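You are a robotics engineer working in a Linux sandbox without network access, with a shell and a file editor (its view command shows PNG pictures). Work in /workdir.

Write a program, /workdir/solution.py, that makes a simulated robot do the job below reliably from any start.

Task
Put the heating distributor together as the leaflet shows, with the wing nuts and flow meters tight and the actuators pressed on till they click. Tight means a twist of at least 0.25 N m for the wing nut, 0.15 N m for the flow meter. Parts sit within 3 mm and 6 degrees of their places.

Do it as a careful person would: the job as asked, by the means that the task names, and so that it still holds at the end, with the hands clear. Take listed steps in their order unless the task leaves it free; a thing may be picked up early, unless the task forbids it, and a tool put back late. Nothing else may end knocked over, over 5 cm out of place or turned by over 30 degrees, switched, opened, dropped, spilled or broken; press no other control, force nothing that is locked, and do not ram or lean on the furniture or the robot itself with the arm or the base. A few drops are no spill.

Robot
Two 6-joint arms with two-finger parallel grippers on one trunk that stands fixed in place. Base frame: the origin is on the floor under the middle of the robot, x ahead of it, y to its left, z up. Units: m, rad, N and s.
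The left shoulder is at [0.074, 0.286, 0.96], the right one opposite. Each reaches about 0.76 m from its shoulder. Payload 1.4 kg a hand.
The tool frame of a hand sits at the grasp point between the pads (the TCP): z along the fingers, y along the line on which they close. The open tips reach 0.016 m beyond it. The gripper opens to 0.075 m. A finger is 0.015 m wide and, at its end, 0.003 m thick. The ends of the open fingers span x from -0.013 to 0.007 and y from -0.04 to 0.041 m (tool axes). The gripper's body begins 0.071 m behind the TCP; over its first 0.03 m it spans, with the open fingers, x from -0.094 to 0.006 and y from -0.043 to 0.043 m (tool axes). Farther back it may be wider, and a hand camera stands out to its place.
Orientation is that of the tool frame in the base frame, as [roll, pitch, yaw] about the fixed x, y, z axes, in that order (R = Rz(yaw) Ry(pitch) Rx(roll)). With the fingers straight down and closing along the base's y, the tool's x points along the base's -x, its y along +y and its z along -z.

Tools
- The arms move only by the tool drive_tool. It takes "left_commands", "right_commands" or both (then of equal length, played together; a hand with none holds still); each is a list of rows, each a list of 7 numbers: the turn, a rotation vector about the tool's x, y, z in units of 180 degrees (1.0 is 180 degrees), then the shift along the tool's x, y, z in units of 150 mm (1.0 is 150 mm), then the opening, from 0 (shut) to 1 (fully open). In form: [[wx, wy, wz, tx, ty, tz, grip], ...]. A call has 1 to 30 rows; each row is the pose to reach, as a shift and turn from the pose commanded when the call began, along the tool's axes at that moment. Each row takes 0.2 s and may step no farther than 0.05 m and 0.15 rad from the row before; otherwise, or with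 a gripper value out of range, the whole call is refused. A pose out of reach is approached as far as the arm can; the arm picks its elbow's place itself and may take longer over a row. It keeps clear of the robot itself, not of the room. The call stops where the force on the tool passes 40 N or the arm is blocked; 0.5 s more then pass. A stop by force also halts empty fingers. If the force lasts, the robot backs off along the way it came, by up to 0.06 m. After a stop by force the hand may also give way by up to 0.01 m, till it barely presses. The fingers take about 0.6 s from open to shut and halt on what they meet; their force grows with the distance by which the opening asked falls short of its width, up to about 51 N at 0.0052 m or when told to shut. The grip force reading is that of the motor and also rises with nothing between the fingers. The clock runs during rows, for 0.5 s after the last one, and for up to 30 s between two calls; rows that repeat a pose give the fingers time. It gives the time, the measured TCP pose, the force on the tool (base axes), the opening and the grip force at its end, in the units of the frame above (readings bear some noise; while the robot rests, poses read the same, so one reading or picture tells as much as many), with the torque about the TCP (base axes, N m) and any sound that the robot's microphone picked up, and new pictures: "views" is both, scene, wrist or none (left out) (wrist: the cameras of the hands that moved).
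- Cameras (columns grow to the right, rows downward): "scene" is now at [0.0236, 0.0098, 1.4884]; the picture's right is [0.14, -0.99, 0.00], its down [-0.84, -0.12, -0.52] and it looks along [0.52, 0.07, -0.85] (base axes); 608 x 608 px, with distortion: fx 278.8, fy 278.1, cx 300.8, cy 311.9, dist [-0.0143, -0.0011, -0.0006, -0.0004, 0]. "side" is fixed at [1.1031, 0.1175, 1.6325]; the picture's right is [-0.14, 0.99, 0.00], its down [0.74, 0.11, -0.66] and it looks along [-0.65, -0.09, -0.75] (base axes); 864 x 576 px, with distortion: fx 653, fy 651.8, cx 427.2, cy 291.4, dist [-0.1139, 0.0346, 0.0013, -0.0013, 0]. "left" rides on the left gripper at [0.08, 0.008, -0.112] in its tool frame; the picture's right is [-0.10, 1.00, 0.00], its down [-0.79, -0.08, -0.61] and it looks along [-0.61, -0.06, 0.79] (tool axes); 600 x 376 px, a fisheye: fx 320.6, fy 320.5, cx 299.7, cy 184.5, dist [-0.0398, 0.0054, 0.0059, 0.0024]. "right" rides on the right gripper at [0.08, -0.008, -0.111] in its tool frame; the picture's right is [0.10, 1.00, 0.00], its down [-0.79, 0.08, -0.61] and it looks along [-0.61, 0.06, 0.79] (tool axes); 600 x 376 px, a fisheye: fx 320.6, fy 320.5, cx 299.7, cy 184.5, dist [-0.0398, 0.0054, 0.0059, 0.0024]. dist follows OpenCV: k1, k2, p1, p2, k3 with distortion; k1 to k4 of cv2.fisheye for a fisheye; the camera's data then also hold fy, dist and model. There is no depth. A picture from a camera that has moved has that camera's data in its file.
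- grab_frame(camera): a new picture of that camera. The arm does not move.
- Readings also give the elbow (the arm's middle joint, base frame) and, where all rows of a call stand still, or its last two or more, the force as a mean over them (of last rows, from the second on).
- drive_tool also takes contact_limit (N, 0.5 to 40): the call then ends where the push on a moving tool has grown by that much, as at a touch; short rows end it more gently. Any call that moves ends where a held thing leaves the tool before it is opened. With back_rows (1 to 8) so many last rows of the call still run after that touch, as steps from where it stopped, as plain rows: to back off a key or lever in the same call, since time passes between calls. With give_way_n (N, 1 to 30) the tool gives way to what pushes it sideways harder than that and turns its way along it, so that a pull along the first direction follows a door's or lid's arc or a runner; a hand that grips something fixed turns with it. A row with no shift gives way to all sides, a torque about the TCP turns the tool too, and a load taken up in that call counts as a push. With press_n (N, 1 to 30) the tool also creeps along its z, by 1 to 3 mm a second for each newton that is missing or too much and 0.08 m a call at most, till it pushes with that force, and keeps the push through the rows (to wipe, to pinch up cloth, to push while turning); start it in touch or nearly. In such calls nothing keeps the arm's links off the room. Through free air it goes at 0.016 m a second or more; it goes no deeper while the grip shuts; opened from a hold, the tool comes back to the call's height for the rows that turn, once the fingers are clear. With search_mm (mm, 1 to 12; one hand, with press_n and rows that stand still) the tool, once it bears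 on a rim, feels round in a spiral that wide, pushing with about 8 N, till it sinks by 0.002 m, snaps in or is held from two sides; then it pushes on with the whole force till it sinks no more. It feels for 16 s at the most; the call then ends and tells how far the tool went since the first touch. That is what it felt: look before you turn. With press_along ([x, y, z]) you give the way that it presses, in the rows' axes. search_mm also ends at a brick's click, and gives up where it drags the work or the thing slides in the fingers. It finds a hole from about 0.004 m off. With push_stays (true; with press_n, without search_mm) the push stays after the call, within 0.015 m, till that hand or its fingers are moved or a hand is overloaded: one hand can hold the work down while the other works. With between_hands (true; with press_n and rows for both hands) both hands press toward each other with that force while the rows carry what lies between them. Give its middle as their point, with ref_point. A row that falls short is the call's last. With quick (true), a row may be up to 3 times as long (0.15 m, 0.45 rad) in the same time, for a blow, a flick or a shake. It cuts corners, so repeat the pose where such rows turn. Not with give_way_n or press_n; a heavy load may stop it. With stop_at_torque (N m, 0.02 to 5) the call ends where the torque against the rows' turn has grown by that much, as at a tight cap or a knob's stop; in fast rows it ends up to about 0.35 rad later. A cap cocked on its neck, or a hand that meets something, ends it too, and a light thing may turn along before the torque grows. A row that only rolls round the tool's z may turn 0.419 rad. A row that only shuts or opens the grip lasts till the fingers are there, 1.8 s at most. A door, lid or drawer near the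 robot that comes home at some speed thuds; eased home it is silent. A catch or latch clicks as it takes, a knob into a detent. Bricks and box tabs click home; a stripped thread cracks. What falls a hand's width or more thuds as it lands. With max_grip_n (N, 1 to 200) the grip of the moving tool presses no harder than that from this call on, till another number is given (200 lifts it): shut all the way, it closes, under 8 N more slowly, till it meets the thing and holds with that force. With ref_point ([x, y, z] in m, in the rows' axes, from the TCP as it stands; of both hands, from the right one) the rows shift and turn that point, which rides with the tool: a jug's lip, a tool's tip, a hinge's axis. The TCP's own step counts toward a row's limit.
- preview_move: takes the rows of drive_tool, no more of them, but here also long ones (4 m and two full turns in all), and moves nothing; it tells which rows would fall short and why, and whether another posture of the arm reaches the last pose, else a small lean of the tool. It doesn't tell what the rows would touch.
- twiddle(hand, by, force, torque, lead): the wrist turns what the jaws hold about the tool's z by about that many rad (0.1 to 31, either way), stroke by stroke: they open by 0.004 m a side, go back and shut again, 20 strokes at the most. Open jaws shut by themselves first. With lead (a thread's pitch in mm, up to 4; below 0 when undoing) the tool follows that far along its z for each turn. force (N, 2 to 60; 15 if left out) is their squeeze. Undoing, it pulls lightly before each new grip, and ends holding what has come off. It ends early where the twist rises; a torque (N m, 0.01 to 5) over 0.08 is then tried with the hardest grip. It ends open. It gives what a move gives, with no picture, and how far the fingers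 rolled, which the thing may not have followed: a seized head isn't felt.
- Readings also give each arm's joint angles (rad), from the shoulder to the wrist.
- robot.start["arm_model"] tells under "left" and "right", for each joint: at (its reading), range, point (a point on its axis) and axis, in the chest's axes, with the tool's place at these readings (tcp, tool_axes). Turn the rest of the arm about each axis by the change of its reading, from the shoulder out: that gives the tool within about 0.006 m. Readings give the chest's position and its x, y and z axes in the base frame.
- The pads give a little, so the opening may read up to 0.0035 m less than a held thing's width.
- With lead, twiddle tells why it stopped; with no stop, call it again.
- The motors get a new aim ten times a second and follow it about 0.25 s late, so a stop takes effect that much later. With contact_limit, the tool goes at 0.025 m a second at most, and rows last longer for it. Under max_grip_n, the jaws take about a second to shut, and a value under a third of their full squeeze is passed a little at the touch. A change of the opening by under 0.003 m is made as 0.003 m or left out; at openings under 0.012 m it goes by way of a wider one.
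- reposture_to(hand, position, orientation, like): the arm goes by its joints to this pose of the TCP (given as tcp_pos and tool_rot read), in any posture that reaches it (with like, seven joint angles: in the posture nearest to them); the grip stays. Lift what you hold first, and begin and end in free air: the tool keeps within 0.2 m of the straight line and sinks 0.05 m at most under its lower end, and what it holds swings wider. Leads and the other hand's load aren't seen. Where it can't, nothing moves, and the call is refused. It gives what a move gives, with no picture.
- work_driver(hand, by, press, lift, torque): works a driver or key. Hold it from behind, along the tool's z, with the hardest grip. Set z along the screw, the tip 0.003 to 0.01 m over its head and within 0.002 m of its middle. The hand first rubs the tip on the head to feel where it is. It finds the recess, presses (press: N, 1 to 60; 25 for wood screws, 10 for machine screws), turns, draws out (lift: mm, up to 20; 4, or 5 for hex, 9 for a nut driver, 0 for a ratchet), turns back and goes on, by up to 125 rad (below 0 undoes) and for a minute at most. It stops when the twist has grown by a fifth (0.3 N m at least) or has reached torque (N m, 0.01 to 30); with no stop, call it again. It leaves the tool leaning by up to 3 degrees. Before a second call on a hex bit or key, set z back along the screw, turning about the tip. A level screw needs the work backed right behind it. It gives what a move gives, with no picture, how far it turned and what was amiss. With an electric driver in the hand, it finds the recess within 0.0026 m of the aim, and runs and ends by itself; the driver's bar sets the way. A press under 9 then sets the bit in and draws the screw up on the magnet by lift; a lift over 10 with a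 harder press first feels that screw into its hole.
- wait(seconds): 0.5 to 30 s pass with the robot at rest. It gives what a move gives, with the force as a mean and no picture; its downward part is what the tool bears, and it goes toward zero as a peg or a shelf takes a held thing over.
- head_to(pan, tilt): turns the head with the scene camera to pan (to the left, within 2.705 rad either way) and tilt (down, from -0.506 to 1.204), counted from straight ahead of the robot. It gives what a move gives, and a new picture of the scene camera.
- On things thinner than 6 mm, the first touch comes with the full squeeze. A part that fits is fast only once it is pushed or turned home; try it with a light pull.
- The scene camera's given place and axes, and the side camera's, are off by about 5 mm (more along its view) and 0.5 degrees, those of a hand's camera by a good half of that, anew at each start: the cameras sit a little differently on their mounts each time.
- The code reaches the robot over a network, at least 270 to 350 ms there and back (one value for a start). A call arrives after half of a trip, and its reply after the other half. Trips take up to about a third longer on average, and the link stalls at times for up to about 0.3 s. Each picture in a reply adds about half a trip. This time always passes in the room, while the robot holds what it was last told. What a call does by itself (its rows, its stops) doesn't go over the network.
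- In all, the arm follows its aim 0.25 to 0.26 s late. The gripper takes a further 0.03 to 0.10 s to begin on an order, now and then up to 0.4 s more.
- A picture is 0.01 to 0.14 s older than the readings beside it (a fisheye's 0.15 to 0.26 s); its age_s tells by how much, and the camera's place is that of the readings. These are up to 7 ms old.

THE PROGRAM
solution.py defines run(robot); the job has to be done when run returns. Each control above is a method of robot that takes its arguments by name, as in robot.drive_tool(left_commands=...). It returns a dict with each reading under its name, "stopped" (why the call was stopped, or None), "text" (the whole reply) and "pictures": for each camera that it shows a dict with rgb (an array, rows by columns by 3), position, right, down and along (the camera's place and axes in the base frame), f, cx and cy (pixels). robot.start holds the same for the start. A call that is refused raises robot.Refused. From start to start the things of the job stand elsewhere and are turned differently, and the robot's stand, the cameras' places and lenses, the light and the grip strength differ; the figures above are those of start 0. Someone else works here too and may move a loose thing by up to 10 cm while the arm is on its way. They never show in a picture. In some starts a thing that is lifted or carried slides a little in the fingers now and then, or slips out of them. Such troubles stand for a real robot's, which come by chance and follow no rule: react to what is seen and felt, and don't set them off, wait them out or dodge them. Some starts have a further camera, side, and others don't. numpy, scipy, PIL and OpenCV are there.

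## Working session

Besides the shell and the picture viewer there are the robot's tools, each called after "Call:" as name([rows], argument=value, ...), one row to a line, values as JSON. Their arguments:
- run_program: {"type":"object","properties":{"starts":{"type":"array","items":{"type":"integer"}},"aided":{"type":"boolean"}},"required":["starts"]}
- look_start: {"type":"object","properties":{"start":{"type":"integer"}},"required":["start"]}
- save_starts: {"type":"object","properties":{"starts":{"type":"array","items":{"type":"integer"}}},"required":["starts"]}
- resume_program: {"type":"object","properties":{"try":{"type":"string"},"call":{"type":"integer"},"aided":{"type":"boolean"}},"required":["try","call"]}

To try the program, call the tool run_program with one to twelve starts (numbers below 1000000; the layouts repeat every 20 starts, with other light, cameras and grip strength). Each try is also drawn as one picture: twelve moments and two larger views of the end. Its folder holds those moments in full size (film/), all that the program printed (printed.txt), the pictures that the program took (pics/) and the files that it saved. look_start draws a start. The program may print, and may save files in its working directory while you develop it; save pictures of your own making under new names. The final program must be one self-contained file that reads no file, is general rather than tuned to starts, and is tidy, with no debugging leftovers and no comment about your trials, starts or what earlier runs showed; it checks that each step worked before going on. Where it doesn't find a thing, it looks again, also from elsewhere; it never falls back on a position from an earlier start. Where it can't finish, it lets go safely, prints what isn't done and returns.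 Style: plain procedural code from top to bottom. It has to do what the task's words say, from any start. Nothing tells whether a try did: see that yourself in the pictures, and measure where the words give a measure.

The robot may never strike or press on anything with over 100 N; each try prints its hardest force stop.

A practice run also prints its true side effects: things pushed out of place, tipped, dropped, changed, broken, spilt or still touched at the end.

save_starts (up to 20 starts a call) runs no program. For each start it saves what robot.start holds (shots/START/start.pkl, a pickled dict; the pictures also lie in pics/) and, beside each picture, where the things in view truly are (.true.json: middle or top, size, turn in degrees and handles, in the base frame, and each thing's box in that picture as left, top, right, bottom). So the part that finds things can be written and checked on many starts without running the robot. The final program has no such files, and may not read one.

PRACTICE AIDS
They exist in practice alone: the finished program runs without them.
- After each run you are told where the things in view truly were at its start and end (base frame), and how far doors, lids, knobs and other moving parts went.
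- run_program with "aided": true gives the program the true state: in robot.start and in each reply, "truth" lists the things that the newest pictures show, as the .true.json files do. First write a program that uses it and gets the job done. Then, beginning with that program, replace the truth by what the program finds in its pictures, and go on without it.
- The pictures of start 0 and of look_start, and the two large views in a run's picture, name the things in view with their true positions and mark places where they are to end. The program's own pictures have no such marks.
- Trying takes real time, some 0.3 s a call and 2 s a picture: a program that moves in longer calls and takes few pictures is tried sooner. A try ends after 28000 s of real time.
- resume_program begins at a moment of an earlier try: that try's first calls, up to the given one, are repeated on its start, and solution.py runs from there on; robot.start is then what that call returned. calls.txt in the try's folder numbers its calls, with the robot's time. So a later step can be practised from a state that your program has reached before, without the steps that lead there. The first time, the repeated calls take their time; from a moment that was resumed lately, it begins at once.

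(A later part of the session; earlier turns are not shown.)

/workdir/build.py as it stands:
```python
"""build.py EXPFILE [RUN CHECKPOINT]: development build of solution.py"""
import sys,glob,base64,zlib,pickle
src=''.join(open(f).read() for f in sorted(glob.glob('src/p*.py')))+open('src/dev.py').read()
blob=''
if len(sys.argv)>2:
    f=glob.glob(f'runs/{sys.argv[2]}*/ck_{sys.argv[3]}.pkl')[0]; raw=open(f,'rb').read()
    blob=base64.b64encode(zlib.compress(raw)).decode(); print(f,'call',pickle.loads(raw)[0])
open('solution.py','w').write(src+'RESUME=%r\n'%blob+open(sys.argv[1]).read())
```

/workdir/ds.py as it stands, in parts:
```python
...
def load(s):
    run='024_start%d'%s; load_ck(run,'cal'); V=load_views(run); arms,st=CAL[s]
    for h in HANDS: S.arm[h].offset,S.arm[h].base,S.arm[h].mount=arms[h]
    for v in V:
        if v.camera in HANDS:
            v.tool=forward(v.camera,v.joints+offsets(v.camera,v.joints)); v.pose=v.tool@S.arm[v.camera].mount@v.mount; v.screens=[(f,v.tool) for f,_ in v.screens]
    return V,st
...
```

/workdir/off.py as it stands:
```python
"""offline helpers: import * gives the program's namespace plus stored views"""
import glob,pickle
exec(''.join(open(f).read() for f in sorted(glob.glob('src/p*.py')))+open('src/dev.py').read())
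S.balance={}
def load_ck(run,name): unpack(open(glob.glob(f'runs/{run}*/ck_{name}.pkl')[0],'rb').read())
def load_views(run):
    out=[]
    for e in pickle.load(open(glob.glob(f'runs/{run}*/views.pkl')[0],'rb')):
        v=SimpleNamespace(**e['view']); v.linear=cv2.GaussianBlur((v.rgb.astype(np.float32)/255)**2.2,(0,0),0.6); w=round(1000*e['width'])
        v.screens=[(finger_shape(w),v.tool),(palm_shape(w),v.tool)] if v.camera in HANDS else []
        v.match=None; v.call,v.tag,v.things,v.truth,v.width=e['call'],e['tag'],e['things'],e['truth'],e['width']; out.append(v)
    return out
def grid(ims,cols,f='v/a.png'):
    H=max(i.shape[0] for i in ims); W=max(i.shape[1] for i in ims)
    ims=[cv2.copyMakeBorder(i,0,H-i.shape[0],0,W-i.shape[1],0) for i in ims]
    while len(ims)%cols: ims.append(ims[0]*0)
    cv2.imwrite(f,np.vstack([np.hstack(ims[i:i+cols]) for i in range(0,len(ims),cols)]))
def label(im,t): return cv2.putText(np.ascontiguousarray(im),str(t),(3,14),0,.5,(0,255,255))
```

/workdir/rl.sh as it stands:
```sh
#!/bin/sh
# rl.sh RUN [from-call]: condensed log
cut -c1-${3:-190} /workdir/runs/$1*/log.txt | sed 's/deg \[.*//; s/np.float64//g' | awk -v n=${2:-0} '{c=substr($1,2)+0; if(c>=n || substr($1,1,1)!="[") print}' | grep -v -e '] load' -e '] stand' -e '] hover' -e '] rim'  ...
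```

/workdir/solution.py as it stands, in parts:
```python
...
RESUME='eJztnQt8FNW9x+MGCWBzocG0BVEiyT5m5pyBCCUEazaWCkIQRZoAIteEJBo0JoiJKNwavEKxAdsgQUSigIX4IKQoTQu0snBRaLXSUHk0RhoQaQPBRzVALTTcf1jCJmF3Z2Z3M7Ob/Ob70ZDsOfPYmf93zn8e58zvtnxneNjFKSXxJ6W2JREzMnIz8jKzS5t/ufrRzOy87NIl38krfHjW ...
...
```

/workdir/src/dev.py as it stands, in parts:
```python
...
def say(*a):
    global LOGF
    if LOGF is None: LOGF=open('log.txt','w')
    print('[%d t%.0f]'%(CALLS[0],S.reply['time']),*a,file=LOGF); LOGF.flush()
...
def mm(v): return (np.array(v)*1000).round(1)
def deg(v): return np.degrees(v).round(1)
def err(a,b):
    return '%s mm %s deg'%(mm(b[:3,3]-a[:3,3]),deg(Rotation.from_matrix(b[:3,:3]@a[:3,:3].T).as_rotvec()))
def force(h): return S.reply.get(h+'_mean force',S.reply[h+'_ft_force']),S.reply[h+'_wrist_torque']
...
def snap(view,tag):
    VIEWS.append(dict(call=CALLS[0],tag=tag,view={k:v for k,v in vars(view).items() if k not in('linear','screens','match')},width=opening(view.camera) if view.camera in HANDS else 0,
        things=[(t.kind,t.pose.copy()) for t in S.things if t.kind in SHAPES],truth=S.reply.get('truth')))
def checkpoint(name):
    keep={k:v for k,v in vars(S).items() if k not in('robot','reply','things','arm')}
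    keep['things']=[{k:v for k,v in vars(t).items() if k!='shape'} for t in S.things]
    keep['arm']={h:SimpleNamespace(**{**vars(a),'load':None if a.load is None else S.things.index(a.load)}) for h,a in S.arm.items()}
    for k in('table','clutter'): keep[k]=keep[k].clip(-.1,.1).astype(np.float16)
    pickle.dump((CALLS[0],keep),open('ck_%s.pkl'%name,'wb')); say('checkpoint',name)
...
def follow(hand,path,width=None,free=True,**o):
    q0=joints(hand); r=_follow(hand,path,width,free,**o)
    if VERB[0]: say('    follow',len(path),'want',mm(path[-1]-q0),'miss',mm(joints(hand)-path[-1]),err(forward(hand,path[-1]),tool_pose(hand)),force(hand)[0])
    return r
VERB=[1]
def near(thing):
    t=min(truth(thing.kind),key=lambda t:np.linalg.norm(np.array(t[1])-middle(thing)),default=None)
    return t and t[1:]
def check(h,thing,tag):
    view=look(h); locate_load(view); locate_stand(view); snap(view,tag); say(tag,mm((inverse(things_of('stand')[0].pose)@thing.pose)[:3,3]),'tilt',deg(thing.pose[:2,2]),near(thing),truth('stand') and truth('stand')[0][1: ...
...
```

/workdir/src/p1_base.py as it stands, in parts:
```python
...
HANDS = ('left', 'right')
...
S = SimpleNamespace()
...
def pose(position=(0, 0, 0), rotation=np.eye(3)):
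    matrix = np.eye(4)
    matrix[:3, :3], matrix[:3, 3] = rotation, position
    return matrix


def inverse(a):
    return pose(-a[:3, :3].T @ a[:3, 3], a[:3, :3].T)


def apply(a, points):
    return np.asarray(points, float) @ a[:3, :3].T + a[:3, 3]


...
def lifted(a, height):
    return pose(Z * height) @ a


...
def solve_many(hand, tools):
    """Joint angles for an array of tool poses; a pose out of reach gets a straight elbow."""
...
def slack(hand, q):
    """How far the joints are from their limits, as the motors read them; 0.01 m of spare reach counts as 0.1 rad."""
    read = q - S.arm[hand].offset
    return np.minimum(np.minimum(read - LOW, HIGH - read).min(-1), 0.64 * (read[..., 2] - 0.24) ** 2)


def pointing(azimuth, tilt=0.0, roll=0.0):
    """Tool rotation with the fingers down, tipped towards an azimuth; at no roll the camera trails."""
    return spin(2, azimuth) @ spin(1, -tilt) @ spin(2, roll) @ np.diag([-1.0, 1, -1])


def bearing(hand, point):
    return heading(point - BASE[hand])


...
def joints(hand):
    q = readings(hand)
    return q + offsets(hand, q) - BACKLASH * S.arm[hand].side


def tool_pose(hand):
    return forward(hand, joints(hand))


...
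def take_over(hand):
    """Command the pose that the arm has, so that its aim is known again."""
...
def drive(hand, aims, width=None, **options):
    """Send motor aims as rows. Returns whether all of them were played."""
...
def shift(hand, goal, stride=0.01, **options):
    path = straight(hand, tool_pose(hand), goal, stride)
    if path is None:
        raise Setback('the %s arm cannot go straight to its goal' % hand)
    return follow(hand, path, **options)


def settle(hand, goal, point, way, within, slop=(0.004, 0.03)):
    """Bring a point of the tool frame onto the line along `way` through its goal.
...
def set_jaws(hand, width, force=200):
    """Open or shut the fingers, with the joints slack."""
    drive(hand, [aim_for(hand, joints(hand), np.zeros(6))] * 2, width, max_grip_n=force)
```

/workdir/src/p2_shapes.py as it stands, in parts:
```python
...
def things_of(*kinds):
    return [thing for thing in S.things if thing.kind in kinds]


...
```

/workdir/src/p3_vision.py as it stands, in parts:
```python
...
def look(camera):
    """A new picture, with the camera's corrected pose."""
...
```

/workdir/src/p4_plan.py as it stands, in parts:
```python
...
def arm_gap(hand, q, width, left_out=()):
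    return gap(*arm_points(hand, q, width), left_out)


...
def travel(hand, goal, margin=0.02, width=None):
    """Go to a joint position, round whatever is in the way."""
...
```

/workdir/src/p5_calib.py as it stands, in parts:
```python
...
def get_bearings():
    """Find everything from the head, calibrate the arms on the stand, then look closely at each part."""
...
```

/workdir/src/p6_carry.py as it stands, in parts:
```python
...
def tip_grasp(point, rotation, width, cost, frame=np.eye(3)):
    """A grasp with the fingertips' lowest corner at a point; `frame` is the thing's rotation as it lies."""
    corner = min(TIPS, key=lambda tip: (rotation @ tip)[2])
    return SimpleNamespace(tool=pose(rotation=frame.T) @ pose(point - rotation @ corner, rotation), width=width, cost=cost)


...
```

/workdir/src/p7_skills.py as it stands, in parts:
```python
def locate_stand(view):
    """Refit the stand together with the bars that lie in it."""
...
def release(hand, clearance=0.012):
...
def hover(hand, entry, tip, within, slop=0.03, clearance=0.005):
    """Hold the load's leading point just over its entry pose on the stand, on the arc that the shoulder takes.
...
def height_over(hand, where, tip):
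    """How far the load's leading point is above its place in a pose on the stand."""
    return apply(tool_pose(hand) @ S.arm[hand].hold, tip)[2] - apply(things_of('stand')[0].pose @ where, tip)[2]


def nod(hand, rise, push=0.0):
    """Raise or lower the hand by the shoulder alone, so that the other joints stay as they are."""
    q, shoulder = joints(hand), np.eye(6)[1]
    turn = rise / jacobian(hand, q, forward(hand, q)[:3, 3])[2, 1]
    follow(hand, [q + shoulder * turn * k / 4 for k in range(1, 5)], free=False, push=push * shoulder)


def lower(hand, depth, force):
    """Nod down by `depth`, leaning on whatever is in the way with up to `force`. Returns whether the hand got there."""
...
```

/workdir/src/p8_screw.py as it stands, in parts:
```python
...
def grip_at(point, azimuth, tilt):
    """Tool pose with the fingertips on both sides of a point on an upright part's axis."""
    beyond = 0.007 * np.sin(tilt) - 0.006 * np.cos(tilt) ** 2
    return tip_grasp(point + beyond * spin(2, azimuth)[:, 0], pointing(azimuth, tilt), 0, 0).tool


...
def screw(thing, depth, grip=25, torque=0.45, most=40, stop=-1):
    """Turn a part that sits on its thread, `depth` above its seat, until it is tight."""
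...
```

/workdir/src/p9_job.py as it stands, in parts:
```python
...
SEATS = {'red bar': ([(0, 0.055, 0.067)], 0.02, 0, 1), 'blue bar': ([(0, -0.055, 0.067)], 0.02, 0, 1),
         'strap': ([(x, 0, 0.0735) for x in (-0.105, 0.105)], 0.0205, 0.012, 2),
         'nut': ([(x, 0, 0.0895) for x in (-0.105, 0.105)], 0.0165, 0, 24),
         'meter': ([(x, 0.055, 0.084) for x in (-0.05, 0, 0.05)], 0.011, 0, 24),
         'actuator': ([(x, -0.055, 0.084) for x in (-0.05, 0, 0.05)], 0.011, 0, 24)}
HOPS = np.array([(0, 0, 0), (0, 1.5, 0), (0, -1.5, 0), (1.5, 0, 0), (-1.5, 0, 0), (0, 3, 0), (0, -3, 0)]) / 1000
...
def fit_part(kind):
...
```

```bash
cd /workdir && cat > exp.py <<'EOF'
VERB[0]=0
N=[0]
def extra():
    return ' / '.join(l for l in S.reply['text'].split('\n') if not l.startswith(('left_','right_','chest','head','time','truth')))[:400]
def experiment(h,seat):
    th=S.arm[h].load; st=things_of('stand')[0]; entry=lifted(seat,SEATS[th.kind][1]); tip=np.zeros(3)
    travel(h, solve_many(h, lifted(st.pose @ entry, 0.018) @ inverse(S.arm[h].hold)))
    for hop in HOPS:
        say('LAND',mm(hover(h,pose(hop)@entry,tip,.0004)))
        ok=lower(h,height_over(h,entry,tip)+.007,4); check(h,th,'down')
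        if ok: break
        nod(h, 0.005 - height_over(h, entry, tip))
    release(h); th.place=seat; th.pose=st.pose@seat
    v=look(h); locate_stand(v); snap(v,'rel'); say('released',near(th),[t.get('foot_top_z') for t in S.reply['truth'] if 'actu' in t['name']])
    top=apply(th.pose,Z*.0535)
    opts=[]
    for hand,tilt,da in itertools.product(HANDS,np.radians(np.arange(0,60,5)),(0,.4,-.4)):
        T=tip_grasp(top,pointing(bearing(hand,top)+da,tilt),0,0).tool
        qs=solve_many(hand,np.array([T,lifted(T,.03)]))
        if slack(hand,qs).min()>.25 and arm_gap(hand,qs[0],0,[th])>.002: opts.append((tilt+abs(da)*.3,hand,tilt,da))
    _,h,tilt,da=min(opts); say('press with',h,deg(tilt),da)
    def goal(up): return tip_grasp(apply(th.pose,Z*(.0535+up)),pointing(bearing(h,top)+da,tilt),0,0).tool
    travel(h,solve_many(h,goal(.03)),width=0)
    v=look(h); locate_stand(v); snap(v,'pre')
    settle(h,goal(.006),.015*Z,Z,.001,(.003,.05))
    v=look(h); snap(v,'pre')
    q=solve_many(h,goal(0)); N[0]+=1
    if N[0]==3:
        follow(h,[q]*2,free=False)
        for F in (6,12,18,24,30):
            along=(tool_pose(h)[:3,:3].T@-Z).tolist()
            drive(h,[S.arm[h].aim]*12,press_n=F,press_along=along); say('TEXT',extra()); take_over(h); snap(look(h),'press'); say('PRESS',F,err(goal(0),tool_pose(h)),force(h),near(th))
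    else:
        for F in (2,5,8,11,14,17,20,23,26,30,34):
            follow(h,[q]*4,free=False,push=F); say('TEXT',extra()); snap(look(h),'press'); say('PRESS',F,err(goal(0),tool_pose(h)),force(h),near(th))
    follow(h,[q]*3,free=False); shift(h,goal(.03))
    look(h); say('after',near(th),[t.get('foot_top_z') for t in S.reply['truth'] if 'actu' in t['name']])
    g=grip_at(apply(th.pose,Z*.025),bearing(h,top)+da,max(tilt,.3))
    best=None
    for a in np.arange(-1.6,1.6,.1):
        g=grip_at(apply(th.pose,Z*.03),bearing(h,top)+a,max(tilt,.3)); qq=solve_many(h,g)
        if slack(h,qq)>.15:
            r=arm_gap(h,qq,.05,[th])
            if best is None or r>best[0]: best=(r,g)
    say('pull room',best and best[0])
    if best and best[0]>0:
        g=best[1]; set_jaws(h,.05); shift(h,lifted(g,.04)); shift(h,g); settle(h,g,.01*Z,Z,.001); set_jaws(h,0,40)
        T=tool_pose(h); q=joints(h)
        for F in (2,4):
            follow(h,[q]*4,free=False,push=-F); look(h); say('pull',F,err(T,tool_pose(h)),near(th),extra())
        follow(h,[q]*4,free=False,push=2); set_jaws(h,.05); shift(h,lifted(tool_pose(h),.04))
def main():
    if not RESUME: get_bearings(); checkpoint('cal')
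    fit_part('blue bar')
    for kind in ('actuator',)*3:
        try: fit_part(kind)
        except Setback as e: say('FAIL',e)
EOF
python3 build.py exp.py 031 cal
```

```text
runs/031_start13/ck_cal.pkl call 57
```

Call:
resume_program(try="031_start13", call=57, aided=true)

```text
start 13: the program ran to its end; ended at 1078 s after 522 calls; force stops 0; side effects: none; picture: runs/041_start13/film.png
truly, at the start (base frame, m): distributor stand middle [0.513, 0.208, 0.793], turned -86.0 degrees; red flow bar middle [0.561, 0.444, 0.788], turned -10.0 degrees; blue return bar middle [0.575, 0.531, 0.788], turned -10.0 degrees; clamp strap middle [0.361, 0.302, 0.747], turned 8.0 degrees; clamp strap middle [0.371, 0.128, 0.747], turned -6.0 degrees; wing nut middle [0.346, -0.008, 0.748], turned 133.0 degrees; wing nut middle [0.288, -0.12, 0.748], turned 139.0 degrees; flow meter middle [0.602, -0.189, 0.753], turned -52.0 degrees; valve actuator middle [0.471, -0.303, 0.76], turned 84.0 degrees; flow meter middle [0.277, 0.101, 0.753], turned 142.0 degrees; valve actuator middle [0.569, 0.002, 0.76], turned 1.0 degrees; flow meter middle [0.572, -0.261, 0.753], turned 148.0 degrees; valve actuator middle [0.466, 0.021, 0.76], turned -3.0 degrees; thumb screw middle [0.35, -0.395, 0.762], turned -90.0 degrees; thumb screw middle [0.35, -0.437, 0.762], turned -90.0 degrees; thumb screw middle [0.35, -0.479, 0.762], turned -90.0 degrees
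truly, at the end (base frame, m): distributor stand middle [0.513, 0.208, 0.793], turned -86.0 degrees; red flow bar middle [0.561, 0.444, 0.788], turned -10.0 degrees; blue return bar middle [0.457, 0.222, 0.804], turned -86.0 degrees; clamp strap middle [0.361, 0.302, 0.747], turned 8.0 degrees; clamp strap middle [0.371, 0.128, 0.747], turned -6.0 degrees; wing nut middle [0.346, -0.008, 0.748], turned 133.0 degrees; wing nut middle [0.288, -0.12, 0.748], turned 139.0 degrees; flow meter middle [0.602, -0.189, 0.753], turned -52.0 degrees; valve actuator middle [0.458, 0.205, 0.851], turned -110.0 degrees; flow meter middle [0.277, 0.101, 0.753], turned 142.0 degrees; valve actuator middle [0.462, 0.155, 0.851], turned -132.0 degrees; flow meter middle [0.572, -0.261, 0.753], turned 148.0 degrees; valve actuator middle [0.455, 0.254, 0.851], turned 105.0 degrees; distributor leaflet middle [0.749, 0.121, 0.873], turned -86.0 degrees; thumb screw middle [0.35, -0.521, 0.762], turned -90.0 degrees; bar rest middle [0.585, 0.485, 0.76], turned -10.0 degrees
```

```bash
cd /workdir && ./rl.sh 041 0 250 | grep -v -e 'TEXT $' | head -150
```

```text
[57 t172] plan blue bar left 1 0 0.034 35.0 cam False [0.4588 0.2047 0.807 ] 4.6
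[59 t176] track blue bar 0.62 0.28 122 [ 0.4  0.4 -0.7] mm [-0.4  0.2 -0.4] deg
[63 t182] track blue bar 0.56 0.19 92 [ 1.6  0.4 -0.5] mm [-0.1 -0.3 -0.2] deg
[67 t190] at grasp [ 0.5 -0.   0.4] mm [0.1 0.  0. ] deg
[68 t191] closed 0.0339 52.3 ([1.0, 1.5, 0.4], [-0.07, 0.15, -0.05])
[75 t207]   lower 0.0 2.7 [-3.4, -0.9, -3.3]
[76 t209]   lower 2.0 -2.3 [-3.4, -0.1, -3.8]
[77 t209] down [  0.  -55.1  74.6] tilt [ 1.5 -0.5] ([0.457, 0.221, 0.811], -86.0, 2) ([0.513, 0.208, 0.793], -86.0)
[79 t213]   lower 0.0 5.3 [-5.3, -1.4, -2.3]
[80 t215]   lower 2.0 5.2 [-4.6, -0.7, -0.9]
[81 t218]   lower 4.0 2.9 [-5.5, -2.4, 0.6]
[82 t220]   lower 6.0 1.4 [-6.1, -1.1, 1.1]
[86 t225] placed ([0.457, 0.221, 0.804], -86.0, 0)
[86 t225] plan actuator left 1 0.0 0.04 50.0 cam True [0.4629 0.1557 0.8349] 4.0
[88 t234] track actuator 0.78 0.57 87 [2.8 0.3 0.1] mm [-0.   0.3 -1.7] deg
[91 t239] track actuator 0.70 0.54 57 [1.9 0.2 0.3] mm [-0.   0.5 -1.4] deg
[92 t242] at grasp [ 0.9  0.1 -0.1] mm [0.2 0.2 0.3] deg
[93 t244] closed 0.039 36.2 ([-2.1, 1.0, 0.3], [-0.02, -0.03, 0.0])
[117 t285]   lower 0.0 4.9 [-3.3, 3.2, 3.9]
[118 t287]   lower 2.0 -2.8 [-2.6, 2.6, 2.1]
[119 t287] down [ 50.  -55.7  85.4] tilt [ 1.1 -1.1] ([0.461, 0.154, 0.852], -131.0, 2) ([0.513, 0.208, 0.793], -86.0)
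[123 t293] released ([0.461, 0.154, 0.852], -132.0, 0) [[0.74, 0.78], [0.825, 0.878], [0.74, 0.78]]
[123 t293] press with left 10.0 0
[130 t309] TEXT left joints allow a turn about the tool's z of: [2.094, -2.094]
[131 t309] PRESS 2 [-2.   0.6  0.3] mm [0.1 0.3 0.2] deg ([-2.9, 1.0, 5.3], [-0.01, 0.08, 0.06]) ([0.461, 0.154, 0.852], -132.0, 0)
[132 t312] TEXT left joints allow a turn about the tool's z of: [2.094, -2.094]
[133 t312] PRESS 5 [-1.3  0.6 -0. ] mm [ 0.1  0.3 -0. ] deg ([-7.7, 1.8, 3.5], [0.0, 0.02, 0.05]) ([0.462, 0.154, 0.852], -132.0, 0)
[134 t315] TEXT left joints allow a turn about the tool's z of: [2.094, -2.094]
[135 t315] PRESS 8 [-1.1  0.5  0.2] mm [ 0.1  0.2 -0. ] deg ([-2.3, 1.0, 5.0], [0.01, 0.03, -0.01]) ([0.462, 0.154, 0.852], -132.0, 0)
[136 t317] TEXT left joints allow a turn about the tool's z of: [2.094, -2.094]
[137 t317] PRESS 11 [-1.3  0.6 -0.4] mm [ 0.1  0.3 -0. ] deg ([1.2, -1.0, 10.5], [0.03, 0.1, 0.0]) ([0.462, 0.154, 0.852], -132.0, 0)
[138 t320] TEXT left joints allow a turn about the tool's z of: [2.094, -2.094]
[139 t320] PRESS 14 [-1.6  0.7 -0.8] mm [ 0.2  0.4 -0. ] deg ([-0.4, 0.0, 11.8], [0.01, 0.08, 0.03]) ([0.462, 0.154, 0.852], -132.0, 0)
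[140 t323] TEXT left joints allow a turn about the tool's z of: [2.094, -2.094]
[141 t323] PRESS 17 [-1.4  0.6 -1.5] mm [ 0.2  0.5 -0. ] deg ([-2.7, 1.5, 11.9], [0.02, 0.04, -0.02]) ([0.462, 0.154, 0.852], -132.0, 0)
[142 t323]    >> drive_tool {} None | heard: snap
[142 t326] TEXT left joints allow a turn about the tool's z of: [2.094, -2.094] / heard: snap
[143 t326] PRESS 20 [-2.   0.8 -2.9] mm [ 0.2  0.6 -0. ] deg ([3.0, -0.4, 16.2], [0.08, 0.09, -0.03]) ([0.461, 0.154, 0.851], -132.0, 0)
[144 t329] TEXT left joints allow a turn about the tool's z of: [2.094, -2.094]
[145 t329] PRESS 23 [-2.1  0.9 -3.2] mm [ 0.2  0.6 -0. ] deg ([0.2, 0.3, 15.6], [0.07, 0.13, -0.03]) ([0.461, 0.154, 0.851], -132.0, 0)
[146 t331] TEXT left joints allow a turn about the tool's z of: [2.094, -2.094]
[147 t331] PRESS 26 [-1.9  0.8 -3.2] mm [ 0.2  0.6 -0.1] deg ([0.1, 0.0, 17.9], [0.05, 0.12, -0.03]) ([0.461, 0.154, 0.851], -132.0, 0)
[148 t334] TEXT left joints allow a turn about the tool's z of: [2.094, -2.094]
[149 t334] PRESS 30 [-2.8  1.1 -4.4] mm [ 0.3  0.8 -0.1] deg ([2.1, -0.5, 23.1], [0.07, 0.17, -0.03]) ([0.461, 0.154, 0.851], -132.0, 0)
[150 t337] TEXT left joints allow a turn about the tool's z of: [2.094, -2.094]
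[151 t337] PRESS 34 [-3.9  1.4 -6. ] mm [0.4 1.1 0. ] deg ([1.0, 0.3, 25.0], [0.09, 0.14, -0.06]) ([0.461, 0.154, 0.851], -132.0, 0)
[154 t342] after ([0.461, 0.154, 0.851], -132.0, 0) [[0.74, 0.78], [0.824, 0.877], [0.74, 0.78]]
[154 t342] pull room 0.021317916782415264
[161 t359] pull 2 [-0.  0.  0.] mm [0. 0. 0.] deg ([0.461, 0.154, 0.851], -132.0, 0) left joints allow a turn about the tool's z of: [0.524, -3.665]
[163 t362] pull 4 [ 0.1 -0.   0.1] mm [-0. -0.  0.] deg ([0.461, 0.154, 0.851], -132.0, 0) left joints allow a turn about the tool's z of: [0.524, -3.665]
[166 t368] plan actuator left 1 0.5 0.04 35.0 cam True [0.4549 0.2549 0.8352] 5.5
[169 t380] track actuator 0.75 0.44 94 [-3.1 -3.8 -0.1] mm [-0.  -0.   0.1] deg
[172 t384] track actuator 0.62 0.37 79 [-2.5 -3.4  0.1] mm [ 0.   0.1 -0.6] deg
[174 t389] at grasp [0.  0.4 0.2] mm [0.1 0.2 0. ] deg
[175 t391] closed 0.0465 36.1 ([-0.5, -0.6, -0.2], [-0.01, -0.04, 0.01])
[176 t393] SETBACK the fingers missed the actuator
[176 t393] plan actuator left 1 0.25 0.04 35.0 cam True [0.4549 0.2549 0.8352] 4.8
[178 t396] track actuator 0.74 0.53 64 [0.2 7.8 0.9] mm [0.  0.2 4.4] deg
[180 t399] track actuator 0.67 0.48 58 [-1.   8.2 -0.3] mm [-0.   0.2  5.3] deg
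[183 t405] at grasp [ 0.1 -0.1 -1.2] mm [-0.1 -0.2  0.5] deg
[184 t408] closed 0.0414 35.9 ([-0.7, -0.1, -0.2], [-0.02, -0.03, 0.01])
[209 t455]   lower 0.0 11.1 [-3.8, -0.8, 6.0]
[210 t457]   lower 2.0 10.4 [-3.6, 0.1, 6.1]
[211 t460]   lower 4.0 8.9 [-3.8, -0.3, 6.6]
[212 t460] down [-37.  -50.8  99.4] tilt [1.9 6.3] ([0.462, 0.247, 0.863], 101.0, 8) ([0.513, 0.208, 0.793], -86.0)
[254 t522]   lower 0.0 11.4 [-4.8, 0.3, 6.3]
[255 t524]   lower 2.0 10.4 [-5.0, -0.6, 7.2]
[256 t526]   lower 4.0 8.8 [-5.1, -0.8, 6.4]
[257 t526] down [-40.5 -52.4  99.7] tilt [2.7 6.9] ([0.46, 0.253, 0.864], 102.0, 5) ([0.513, 0.208, 0.793], -86.0)
[279 t560]   lower 0.0 9.8 [-4.5, -1.2, 5.6]
[280 t563]   lower 2.0 9.2 [-3.8, -0.5, 6.1]
[281 t565]   lower 4.0 -3.1 [-2.0, -0.3, 3.0]
[282 t565] down [-45.3 -56.8  86.5] tilt [3.7 5.8] ([0.455, 0.254, 0.852], 105.0, 2) ([0.513, 0.208, 0.793], -86.0)
[286 t571] released ([0.455, 0.254, 0.852], 105.0, 0) [[0.74, 0.78], [0.824, 0.877], [0.825, 0.878]]
[286 t571] press with left 5.0 0
[292 t585] TEXT left joints allow a turn about the tool's z of: [2.094, -2.094]
[293 t585] PRESS 2 [-0.7  1.3 -0.1] mm [ 0.4  0.2 -0. ] deg ([-0.3, -0.4, 6.7], [-0.02, 0.08, -0.07]) ([0.455, 0.254, 0.852], 105.0, 0)
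[294 t588] TEXT left joints allow a turn about the tool's z of: [2.094, -2.094]
[295 t588] PRESS 5 [-0.7  0.7 -0.1] mm [ 0.2  0.2 -0. ] deg ([-1.7, -0.2, 4.5], [0.1, 0.07, -0.04]) ([0.455, 0.254, 0.852], 105.0, 0)
[296 t591] TEXT left joints allow a turn about the tool's z of: [2.094, -2.094]
[297 t591] PRESS 8 [-0.5  0.5 -0.1] mm [ 0.1  0.1 -0. ] deg ([0.6, 0.8, 6.6], [0.11, 0.08, -0.02]) ([0.455, 0.254, 0.852], 105.0, 0)
[298 t593] TEXT left joints allow a turn about the tool's z of: [2.094, -2.094]
[299 t593] PRESS 11 [-0.5  0.5 -0.9] mm [ 0.1  0.1 -0. ] deg ([-0.2, 0.8, 8.4], [0.1, 0.13, -0.04]) ([0.455, 0.254, 0.852], 105.0, 0)
[300 t596] TEXT left joints allow a turn about the tool's z of: [2.094, -2.094]
[301 t596] PRESS 14 [-0.3  0.5 -0.7] mm [ 0.1  0.1 -0. ] deg ([-3.2, 0.3, 6.7], [0.07, 0.03, -0.02]) ([0.455, 0.254, 0.852], 105.0, 0)
[302 t599] TEXT left joints allow a turn about the tool's z of: [2.094, -2.094]
[303 t599] PRESS 17 [-0.6  0.5 -1.1] mm [0.1 0.2 0. ] deg ([3.4, -0.4, 13.2], [0.12, 0.15, -0.03]) ([0.455, 0.254, 0.852], 105.0, 0)
[304 t602] TEXT left joints allow a turn about the tool's z of: [2.094, -2.094]
[305 t602] PRESS 20 [-0.7  0.2 -1.6] mm [ 0.   0.3 -0. ] deg ([0.0, -0.3, 12.9], [0.06, 0.15, 0.03]) ([0.455, 0.254, 0.852], 105.0, 0)
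[306 t604] TEXT left joints allow a turn about the tool's z of: [2.094, -2.094]
[307 t604] PRESS 23 [-0.7  0.2 -2.1] mm [ 0.   0.3 -0. ] deg ([1.8, -0.6, 15.6], [0.06, 0.15, 0.01]) ([0.455, 0.254, 0.852], 105.0, 0)
[308 t607] TEXT left joints allow a turn about the tool's z of: [2.094, -2.094]
[309 t607] PRESS 26 [-1.   0.4 -2.4] mm [ 0.   0.3 -0. ] deg ([0.8, 0.0, 17.6], [0.02, 0.14, 0.02]) ([0.454, 0.254, 0.851], 105.0, 0)
[310 t607]    >> drive_tool {} None | heard: snap
[310 t610] TEXT left joints allow a turn about the tool's z of: [2.094, -2.094] / heard: snap
[311 t610] PRESS 30 [-0.6  0.4 -3.9] mm [ 0.1  0.3 -0. ] deg ([1.1, -0.5, 21.9], [0.02, 0.17, 0.03]) ([0.455, 0.254, 0.851], 105.0, 0)
[312 t613] TEXT left joints allow a turn about the tool's z of: [2.094, -2.094]
[313 t613] PRESS 34 [-0.9  0.5 -4.6] mm [ 0.1  0.4 -0. ] deg ([-2.8, 0.7, 24.5], [0.03, 0.14, -0.01]) ([0.455, 0.254, 0.851], 105.0, 0)
[316 t617] after ([0.455, 0.254, 0.851], 105.0, 0) [[0.74, 0.78], [0.824, 0.877], [0.824, 0.877]]
[316 t617] pull room 0.02132805646261479
[322 t632] pull 2 [ 0.1 -0.1 -0.1] mm [-0. -0. -0.] deg ([0.455, 0.254, 0.851], 105.0, 0) left joints allow a turn about the tool's z of: [0.524, -3.665]
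[324 t634] pull 4 [-0.  -0.2  0.1] mm [-0.1  0.  -0. ] deg ([0.455, 0.254, 0.851], 105.0, 0) left joints allow a turn about the tool's z of: [0.524, -3.665]
[327 t641] plan actuator right 2 0.0 0.04 10.0 cam True [ 0.3177 -0.4869  0.7601] 9.9
[332 t664] track actuator 0.93 0.78 136 [ 3.4 -0.2 -0.5] mm [-0.2  0.1  0.1] deg
[334 t667] track actuator 0.93 0.81 131 [ 3.6 -0.1 -0.5] mm [-0.3  0.1 -0.2] deg
[335 t670] at grasp [-0.  -0.9 -0.3] mm [ 0.1 -0.2  0.1] deg
[336 t672] closed 0.039 35.0 ([-1.0, 0.3, 1.2], [0.03, -0.04, 0.02])
[344 t689] track actuator 0.98 0.72 142 [-0.9 -0.2  0.2] mm [-0.2  0.5  0.2] deg
[344 t689] plan actuator right 1 0.0 0.04 49.9 cam False [0.4586 0.2052 0.8356] 4.7
[347 t700] track actuator 0.93 0.77 124 [-0.4  0.8 -0.2] mm [-0.  -0.1  0.4] deg
[350 t705] track actuator 0.86 0.76 109 [-0.1  0.4 -0.7] mm [ 0.1 -0.2  0.4] deg
[352 t710] at grasp [ 0.4  0.3 -0.5] mm [-0.1  0.3 -0.1] deg
[353 t712] closed 0.039 35.9 ([0.0, -1.6, 0.5], [0.07, -0.06, 0.03])
[374 t755]   lower 0.0 8.5 [-3.9, -3.2, 2.5]
[375 t758]   lower 2.0 7.8 [-3.6, -5.1, 4.2]
[376 t760]   lower 4.0 6.8 [-9.4, -8.9, 5.6]
[377 t760] down [ -1.6 -52.8  97.2] tilt [ 0.3 -0.6] ([0.461, 0.209, 0.864], -112.0, 5) ([0.513, 0.208, 0.793], -86.0)
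[405 t800]   lower 0.0 7.8 [-6.5, -6.9, 2.1]
[406 t802]   lower 2.0 7.0 [-8.9, -10.1, 2.9]
[407 t804]   lower 4.0 6.6 [-5.3, -7.1, 5.2]
[408 t804] down [ -1.7 -51.   97.1] tilt [ 0.3 -0.2] ([0.462, 0.21, 0.864], -112.0, 4) ([0.513, 0.208, 0.793], -86.0)
[445 t858]   lower 0.0 8.4 [-5.9, -7.0, 1.3]
[446 t860]   lower 2.0 7.9 [-6.9, -7.5, 3.6]
[447 t862]   lower 4.0 7.3 [-6.1, -7.4, 5.4]
[448 t862] down [ -3.7 -54.   97.1] tilt [-0.1 -0.6] ([0.459, 0.21, 0.863], -111.0, 3) ([0.513, 0.208, 0.793], -86.0)
[471 t897]   lower 0.0 6.3 [-4.2, -5.0, 2.2]
[472 t899]   lower 2.0 5.3 [-9.5, -11.0, 3.2]
[473 t901]   lower 4.0 4.9 [-2.4, -4.1, 5.5]
[474 t901] down [  1.6 -54.7  94.3] tilt [ 0.4 -0.2] ([0.459, 0.205, 0.86], -112.0, 2) ([0.513, 0.208, 0.793], -86.0)
[505 t946]   lower 0.0 6.0 [-9.1, -9.3, 0.1]
[506 t948]   lower 2.0 5.4 [-3.6, -2.9, 3.4]
[507 t950]   lower 4.0 5.0 [-2.8, -3.0, 5.0]
[508 t950] down [ -6.6 -52.2  96.6] tilt [-0.  -0.7] ([0.461, 0.213, 0.863], -111.0, 1) ([0.513, 0.208, 0.793], -86.0)
[522 t971]   lower 0.0 6.5 [-4.5, -5.4, 1.3]
[523 t974]   lower 2.0 6.3 [-8.4, -8.1, 1.4]
[524 t976]   lower 4.0 5.8 [-5.1, -6.4, 4.1]
[525 t976] down [ -2.6 -50.8  96.4] tilt [-0.   0.5] ([0.463, 0.209, 0.863], -112.0, 0) ([0.513, 0.208, 0.793], -86.0)
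[536 t993]   lower 0.0 7.7 [-5.5, -5.5, 1.8]
[537 t995]   lower 2.0 6.8 [-8.5, -10.7, 3.1]
[538 t997]   lower 4.0 -3.5 [-5.6, -5.1, 2.7]
[539 t997] down [  1.6 -55.1  85.8] tilt [0.7 0.3] ([0.459, 0.205, 0.852], -112.0, 1) ([0.513, 0.208, 0.793], -86.0)
[543 t1003] released ([0.458, 0.205, 0.852], -110.0, 0) [[0.825, 0.878], [0.824, 0.877], [0.824, 0.877]]
[543 t1003] press with left 5.0 0
[551 t1029] TEXT left joints allow a turn about the tool's z of: [2.094, -2.094]
[553 t1030] PRESS 6 [-0.1  0.7  1.4] mm [-0.  -0.2  0.2] deg ([0.0, 0.2, 2.3], [0.02, -0.04, -0.01]) ([0.458, 0.204, 0.852], -110.0, 0)
[554 t1034] TEXT left joints allow a turn about the tool's z of: [2.094, -2.094]
[556 t1035] PRESS 12 [-0.   0.5  1.2] mm [-0.3 -1.2  0.2] deg ([1.1, -0.1, 2.5], [0.02, 0.01, 0.03]) ([0.459, 0.204, 0.852], -110.0, 0)
[557 t1039] TEXT left joints allow a turn about the tool's z of: [2.094, -2.094]
[559 t1040] PRESS 18 [-0.2  0.5  1.2] mm [-0.6 -2.7  0.2] deg ([-0.1, -0.3, 4.6], [0.04, -0.01, 0.02]) ([0.459, 0.204, 0.852], -110.0, 0)
[560 t1040]    >> drive_tool {'press_n': 24, 'press_along': [0.13454898716755298, -0.0010297165106188456, 0.9909064081617867]} None | heard: snap
```

```bash
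cd /workdir
cat e1.py; python3 - <<'EOF'
import json,glob,numpy as np
for s in range(20):
    th={}
    for f in sorted(glob.glob(f'shots/{s}/pics/*.true.json')):
        for t in json.load(open(f))['things']: th[(t['name'],tuple(t['centre']))]=t
    th=list(th.values())
    st=[t for t in th if 'stand' in t['name']][0]
    row=[]
    for t in th:
        if t['name'] in('wing nut','flow meter','valve actuator','clamp strap','red flow bar','blue return bar'):
            c=np.array(t['centre'][:2]); r=min(np.linalg.norm(c-[.06,y]) for y in(.3,-.3))
            if r>.56: row.append('%s%.2f'%(t['name'].split()[-1][:3],r))
    c=np.array(st['centre'][:2])
    print(s,st['centre'][:2],st['yaw'],'rL %.2f rR %.2f'%tuple(np.linalg.norm(c-[.06,y]) for y in(.3,-.3)),len(th),' '.join(row))
EOF
```

```text
def world_from(T):
    for t in T:
        k=NAMES.get(t['name']); c=np.array(t['centre']); yaw=np.radians(t['yaw']); R=spin(2,yaw); flat=pose([c[0],c[1],TABLE],R)
        if k in('stand','strap','holder','rest'): add_thing(k,flat)
        elif k and 'bar' in k: add_thing(k,pose(c+R@[0.017,0,0.0035],R))
        elif k: add_thing(k,lying(k,c,yaw-np.pi/2))
        elif t['name']=='distributor leaflet': add_thing('leaflet',flat@pose((0,-.095,0)))
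        elif 'leaflet' not in t['name']: add_thing('other',flat,shape([box(np.array([-500,500])*t['size'][0],np.array([-500,500])*t['size'][1],(0,1000*(t['foot_top_z'][1]-TABLE)),WHITE,0)]))
    if not things_of('rest'):
        a,b=things_of('red bar')[0].pose,things_of('blue bar')[0].pose
        add_thing('rest',pose(np.r_[a[:2,3]+a[:2,1]*.044,TABLE],a[:3,:3]))
    st=things_of('stand')[0].pose
    S.edge=[min(middle(t)[0] for t in things_of(*SMALL,'strap'))-0.015,things_of('rest')[0].pose[1,3],st[1,3]-0.45]
def from_truth():
    seen={}
    def note():
        for t in S.reply['truth']: seen[t['name'],tuple(t['centre'])]=t
    note()
    for h in HANDS:
        side=1 if h=='left' else -1
        follow(h,sweep(h,joints(h),np.array([1.3*side,-0.3,1.9,1.1,0,0]),0.035))
    for pan in (-0.5,0.8,0.15):
        S.reply=S.robot.head_to(pan=pan,tilt=1.0); note(); snap(look('scene'),'head')
    world_from(seen.values())
0 [0.54, 0.06] -90.0 rL 0.54 rR 0.60 16 act0.61 act0.68
1 [0.506, 0.002] 98.0 rL 0.54 rR 0.54 16 act0.62
2 [0.55, 0.205] 98.0 rL 0.50 rR 0.70 16 nut0.63 act0.64
3 [0.501, 0.206] -95.0 rL 0.45 rR 0.67 16 met0.63 act0.66 met0.58
4 [0.562, 0.156] 180.0 rL 0.52 rR 0.68 16 met0.68 act0.59 met0.66 act0.59
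5 [0.44, 0.36] -90.0 rL 0.38 rR 0.76 16 bar0.58 act0.57
6 [0.537, 0.224] -86.0 rL 0.48 rR 0.71 16 act0.61 met0.60
7 [0.617, 0.106] -79.0 rL 0.59 rR 0.69 16 nut0.74 met0.59 act0.62 act0.67
8 [0.572, -0.01] -95.0 rL 0.60 rR 0.59 16 act0.61 act0.74 met0.69
9 [0.54, 0.06] -90.0 rL 0.54 rR 0.60 16 nut0.58 met0.67 act0.61 act0.58
10 [0.493, 0.242] -89.0 rL 0.44 rR 0.69 16 nut0.68 act0.59 met0.61 act0.59
11 [0.591, 0.165] 98.0 rL 0.55 rR 0.71 16 act0.61
12 [0.494, 0.139] 1.0 rL 0.46 rR 0.62 16 bar0.57 act0.61
13 [0.513, 0.208] -86.0 rL 0.46 rR 0.68 16 bar0.56 act0.59
14 [0.519, 0.189] -87.0 rL 0.47 rR 0.67 16 act0.65
15 [0.594, 0.155] -107.0 rL 0.55 rR 0.70 16 bar0.59 act0.64
16 [0.64, 0.13] 84.0 rL 0.60 rR 0.72 16 nut0.71 act0.57
17 [0.525, 0.192] -85.0 rL 0.48 rR 0.68 16 met0.62
18 [0.607, 0.336] -101.0 rL 0.55 rR 0.84 16 bar0.60 bar0.66 met0.66 met0.58
19 [0.59, 0.11] -90.0 rL 0.56 rR 0.67 16 met0.65 act0.70 met0.71
```

```bash
cd /workdir && for f in runs/*/log.txt; do n=$(grep -c '] closed' $f); s=$(grep -c -i 'left the tool' $f); [ $n -gt 0 ] && echo -n "$(echo $f|cut -d/ -f2):$n/$s "; done; echo; grep -i -B3 -A3 'left the tool' runs/*/log.txt | cut -c1-230 | sed 's/runs.//; s/.log.txt//'; grep -h -i 'heard' runs/*/log.txt | cut -c1-150 | head
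```

```text
010_start5:1/0 011_start5:2/1 015_start5:3/0 016_start5:1/0 019_start45:3/0 020_start45:2/0 022_start3:3/0 023_start3:3/0 026_start3:2/0 027_start3:3/0 029_start3:3/0 030_start13:6/0 030_start6:1/0 031_start13:1/0 032_start13:2/1 033_start13:7/0 034_start13:3/0 035_start13:1/0 036_start13:2/2 037_start13:1/1 039_start13:5/1 040_start13:10/1 041_start13:6/0 
011_start5-[110 t245]     follow 2 want [-11.3  -1.7  37.7 -71.5  -3.6  -9.4] miss [-0.5  4.1  1.5  4.9 -1.7 -2.4] lead [ 0.8  0.6 -1.   1.  -1.   1. ] [-1.6 -0.5 -2.7] mm [-0.3  0.6  0.1] deg [2.4, 2.7, -5.4]
011_start5-[111 t247]     follow 1 want [ 0.5 -4.1 -1.5 -4.9  1.7  2.4] miss [ 2.4  4.1  1.2  0.9  2.4 -2.6] lead [-0.9 -1.   1.  -1.  -0.9 -0.9] [-1.  -0.  -1.7] mm [-0.3  0.3  0.1] deg [0.4, -0.1, -9.4]
011_start5-[112 t248]     follow 1 want [-2.4 -4.1 -1.2 -0.9 -2.4  2.6] miss [ 1.7 -8.5  1.3  0.9  7.6 -2.6] lead [-0.7 -1.  -0.6 -1.   0.7  1. ] [ 0.2 -0.8  2. ] mm [-0.2 -0.4 -0.2] deg [-0.8, 0.9, -10.2]
011_start5:[113 t248]    >> drive_tool {} stopped in row 14 (left hand): the held thing left the tool; the commanded pose is now the measured one | left joints allow a turn about the tool's z of: [1.222, -2.269] / sto
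011_start5-[113 t252]     follow 12 want [  -1.7  269.9   35.7 -299.4   -7.6    2.6] miss [  1.7 -25.3 -19.5 -84.6  28.6   2.4] lead [-1.  -0.6 -1.  -1.  -1.   1. ] [20.7  2.4 30.2] mm [ 1.7 -7.3 -1.5] deg [-4.3, 0.7,
011_start5-[113 t252] down [20.7  2.4 30.2] mm [ 1.7 -7.3 -1.5] deg ([-4.3, 0.7, 3.1], [-0.02, 0.08, -0.01])
011_start5-[114 t252] load 0.05 18 [ 0.9 -0.1  0.7] mm [ 0.4 -0.5 -0.2] deg [ 0.5  0.5  0.8  6.1 30.1  4.2]
--
032_start13-[131 t290] at grasp [0.4 0.5 0.9] mm [ 0.1 -0.2 -0.1] deg
032_start13-[132 t292] closed 0.0339 52.3 ([-1.4, -1.1, -0.9], [0.09, -0.19, 0.05])
032_start13-[134 t295] load 0.62 74 [ 1.6 -0.6  0. ] mm [0.  0.8 0.1] deg [0.2 0.1 0.2 5.2 2.  3.7]
032_start13:[135 t295]    >> drive_tool {} stopped in row 5 (left hand): the held thing left the tool; the commanded pose is now the measured one | left joints allow a turn about the tool's z of: [1.396, -2.618] / sto
032_start13-[136 t299] Traceback (most recent call last):
032_start13-  File "solution.py", line 1585, in run
032_start13-    main()
--
036_start13-[86 t228] stand 0.9 249 [-0.  -0.5  0.5] mm [-0.2 -0.1  0. ] deg [0.2 0.1 0.3 4.4 4.4 1.5]
036_start13-[86 t228] hover [-0.3 -0.2 -0.2] mm [ 0.8  0.1 -0.3] deg ([0.508, 0.313, 0.859], 37.0, 1)
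036_start13-[86 t228] LAND [0.3 0.2 0. ]
036_start13:[87 t228]    >> drive_tool {} stopped in row 6 (left hand): the held thing left the tool; the commanded pose is now the measured one | left joints allow a turn about the tool's z of: [3.665, -0.524] / stop
036_start13-[88 t232] SETBACK the nut slipped from the fingers
036_start13:[89 t232]    >> drive_tool {} stopped in row 6 (left hand): the held thing left the tool; the commanded pose is now the measured one | left joints allow a turn about the tool's z of: [3.665, -0.524] / stop
036_start13-[92 t242] locate nut 0.57 0.47 23 [58.3 34.1 12.2] mm [ -62.7   95.1 -109.7] deg
036_start13-[92 t242] plan nut right 2 0.0 0.041 5.0 cam True [ 0.295  -0.3006  0.7483] 8.0
036_start13-[96 t260] track nut 0.80 0.60 93 [ 0.3 -4.3  1.1] mm [-0.1 -0.1  8.3] deg
--
037_start13-[204 t545] twist 29 29 [-1.6  4.7 -0.3] mm [  0.3  -2.2 179.9] d ([5.7, 0.6, 0.4], [0.06, -0.11, -0.04]) 0.0378
037_start13-[205 t545] STROKE 11 0.0399 ([0.506, 0.313, 0.841], 44.0, 0)
037_start13-[208 t555] twist 29 29 [ 2.3 -7.1  0.2] mm [  0.1   0.  179.8] d ([7.29, 0.67, -0.29], [0.03, 0.08, -0.07]) 0.0558
037_start13:[211 t559]    >> drive_tool {'stop_at_torque': 0.4} stopped in row 4 (left hand): the held thing left the tool; the commanded pose is now the measured one | left joints allow a turn about the tool's z of: 
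037_start13-[212 t563] twist 29 29 [-1.3  2.7 -1.9] mm [ -0.1   0.5 -14.9] d ([-0.5, -1.1, 0.3], [0.01, 0.01, -0.02]) 0.015
037_start13-[213 t563] STROKE 12 0.0378 ([0.506, 0.313, 0.841], 73.0, 0)
--
039_start13-[370 t834] STROKE 10 [0.4 0.  0.1] [ 1.4 -0.9  0.8] [0.9 1.3 0.4] 0.0153 0.0153 by 179.5 short 0.9 wings 94.2 depth 1.4 0.08 ([0.506, 0.313, 0.842], -67.0, 0)
039_start13-[376 t855] STROKE 11 [-0.7  0.9  1. ] [ 0.4 -0.4  1.6] [0.3 1.5 0.7] 0.0153 0.0153 by 180.2 short 0.8 wings 94.0 depth 0.7 0.06 ([0.506, 0.313, 0.841], 112.0, 0)
039_start13-[382 t877] STROKE 12 [ 1.   0.3 -0.9] [ 1.5 -0.8 -0.7] [ 0.5  2.  -0.7] 0.0153 0.0174 by 176.0 short 4.8 wings 98.0 depth 0.1 0.72 ([0.506, 0.313, 0.841], -54.0, 0)
039_start13:[386 t890]    >> drive_tool {'stop_at_torque': 0.45} stopped in row 27 (left hand): the held thing left the tool; the commanded pose is now the measured one | left joints allow a turn about the tool's z of
039_start13-[388 t898] STROKE 13 [-0.  -0.2 -0.8] [ 0.8 -0.   0.3] [-12.8   1.9   1.7] 0.0174 0.0 by 145.9 short 38.8 wings 132.1 depth -0.4 0.02 ([0.506, 0.313, 0.841], -121.0, 0)
039_start13-[388 t898] checkpoint tight
039_start13-[391 t901] MORE 1 2.5 ([3.1, -3.2, -2.0], [0.08, -0.08, 0.06]) 0.0 ([0.506, 0.313, 0.841], -121.0, 0)
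--
040_start13-[123 t301] track strap 0.89 0.62 109 [-0.2  3.5 -3.8] mm [-0.  -0.  -0.4] deg
040_start13-[132 t316] at grasp [-0.1 -0.3 -1.2] mm [ 0.1  0.3 -0.1] deg
040_start13-[133 t317] closed 0.0216 51.5 ([-2.1, -0.2, -0.1], [-0.02, 0.0, -0.01])
040_start13:[134 t317]    >> drive_tool {} stopped in row 6 (left hand): the held thing left the tool; the commanded pose is now the measured one | 
040_start13-[135 t320] SETBACK the strap slipped from the fingers
040_start13-[138 t329] locate strap 0.76 0.87 118 [-0.8 -3.  -0.3] mm [ 0.1  0.2 -0.4] deg
040_start13-[138 t329] plan strap left 1 0.0 0.022 5.1 cam False [0.5073 0.3144 0.8136] 4.1
[142 t323]    >> drive_tool {} None | heard: snap
[142 t326] TEXT left joints allow a turn about the tool's z of: [2.094, -2.094] / heard: snap
[310 t607]    >> drive_tool {} None | heard: snap
[310 t610] TEXT left joints allow a turn about the tool's z of: [2.094, -2.094] / heard: snap
[560 t1040]    >> drive_tool {'press_n': 24, 'press_along': [0.13454898716755298, -0.0010297165106188456, 0.9909064081617867]} None | heard: snap
[560 t1044] TEXT left joints allow a turn about the tool's z of: [2.094, -2.094] / heard: snap
```

```bash
cd /workdir
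cp -r src src_c7; cat q1.py; python3 - <<'EOF'
import pickle,glob
for r in ('030','033','034','035','036','037','039','040'):
  for f in glob.glob(f'runs/{r}*/views.pkl'):
    V=pickle.load(open(f,'rb')); last=None
    print(f,len(V))
    for i,v in enumerate(V):
        for t in v['truth'] or []:
            if t['name']=='wing nut' and t['centre'][2]<.77 and (t['tilt']!=90 or t['foot_top_z'][1]!=.757):
                k=(tuple(t['centre']),t['tilt'],tuple(t['foot_top_z']))
                if k!=last: print('  ',i,v['call'],v['tag'],k,t['yaw'])
                last=k
EOF
```

```text
from off import *
for run in sys.argv[1:]:
  for v in load_views(run):
    for k,P in v.things:
        if k=='nut':
            c=centre_of(SHAPES[k],P)
            T=[t for t in v.truth or [] if t['name']=='wing nut' and np.linalg.norm(np.array(t['centre'])-c)<.03]
            if T and np.linalg.norm(c-v.pose[:3,3])<.3:
                d=c-T[0]['centre']; s=unit(c-v.pose[:3,3]); h=unit(s*[1,1,0])
                print(run,v.call,v.tag,v.camera,'dist %.0f elev %.0f'%(1000*np.linalg.norm(c-v.pose[:3,3]),deg(np.arcsin(-s[2]))),'err',mm(d),'along/lat',mm([d@h,d@np.cross(Z,h)]),'yaw',deg(heading(P[:3,0])),T[0]['yaw'],T[0]['tilt'])
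runs/030_start6/views.pkl 28
runs/030_start13/views.pkl 103
runs/033_start13/views.pkl 61
   52 272 locate ((0.294, -0.133, 0.748), 90, (0.734, 0.762)) 114.0
   56 290 locate ((0.334, -0.018, 0.748), 90, (0.734, 0.762)) 97.0
   56 290 locate ((0.294, -0.133, 0.748), 90, (0.734, 0.762)) 114.0
   57 292 inspect ((0.334, -0.018, 0.748), 90, (0.734, 0.762)) 97.0
   57 292 inspect ((0.294, -0.133, 0.748), 90, (0.734, 0.762)) 114.0
   58 294 locate ((0.334, -0.018, 0.748), 90, (0.734, 0.762)) 97.0
   58 294 locate ((0.294, -0.133, 0.748), 90, (0.734, 0.762)) 114.0
   59 296 locate ((0.334, -0.018, 0.748), 90, (0.734, 0.762)) 97.0
   59 296 locate ((0.294, -0.133, 0.748), 90, (0.734, 0.762)) 114.0
   60 308 locate ((0.334, -0.018, 0.748), 90, (0.734, 0.762)) 97.0
   60 308 locate ((0.299, -0.133, 0.748), 90, (0.734, 0.762)) 148.0
runs/034_start13/views.pkl 25
   2 274 locate ((0.295, -0.136, 0.748), 90, (0.734, 0.762)) 114.0
   7 299 locate ((0.287, -0.288, 0.747), 118, (0.734, 0.76)) -174.0
runs/035_start13/views.pkl 8
runs/036_start13/views.pkl 19
   12 129 locate ((0.291, -0.287, 0.747), 118, (0.734, 0.76)) -180.0
runs/037_start13/views.pkl 22
runs/039_start13/views.pkl 75
runs/040_start13/views.pkl 151
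```

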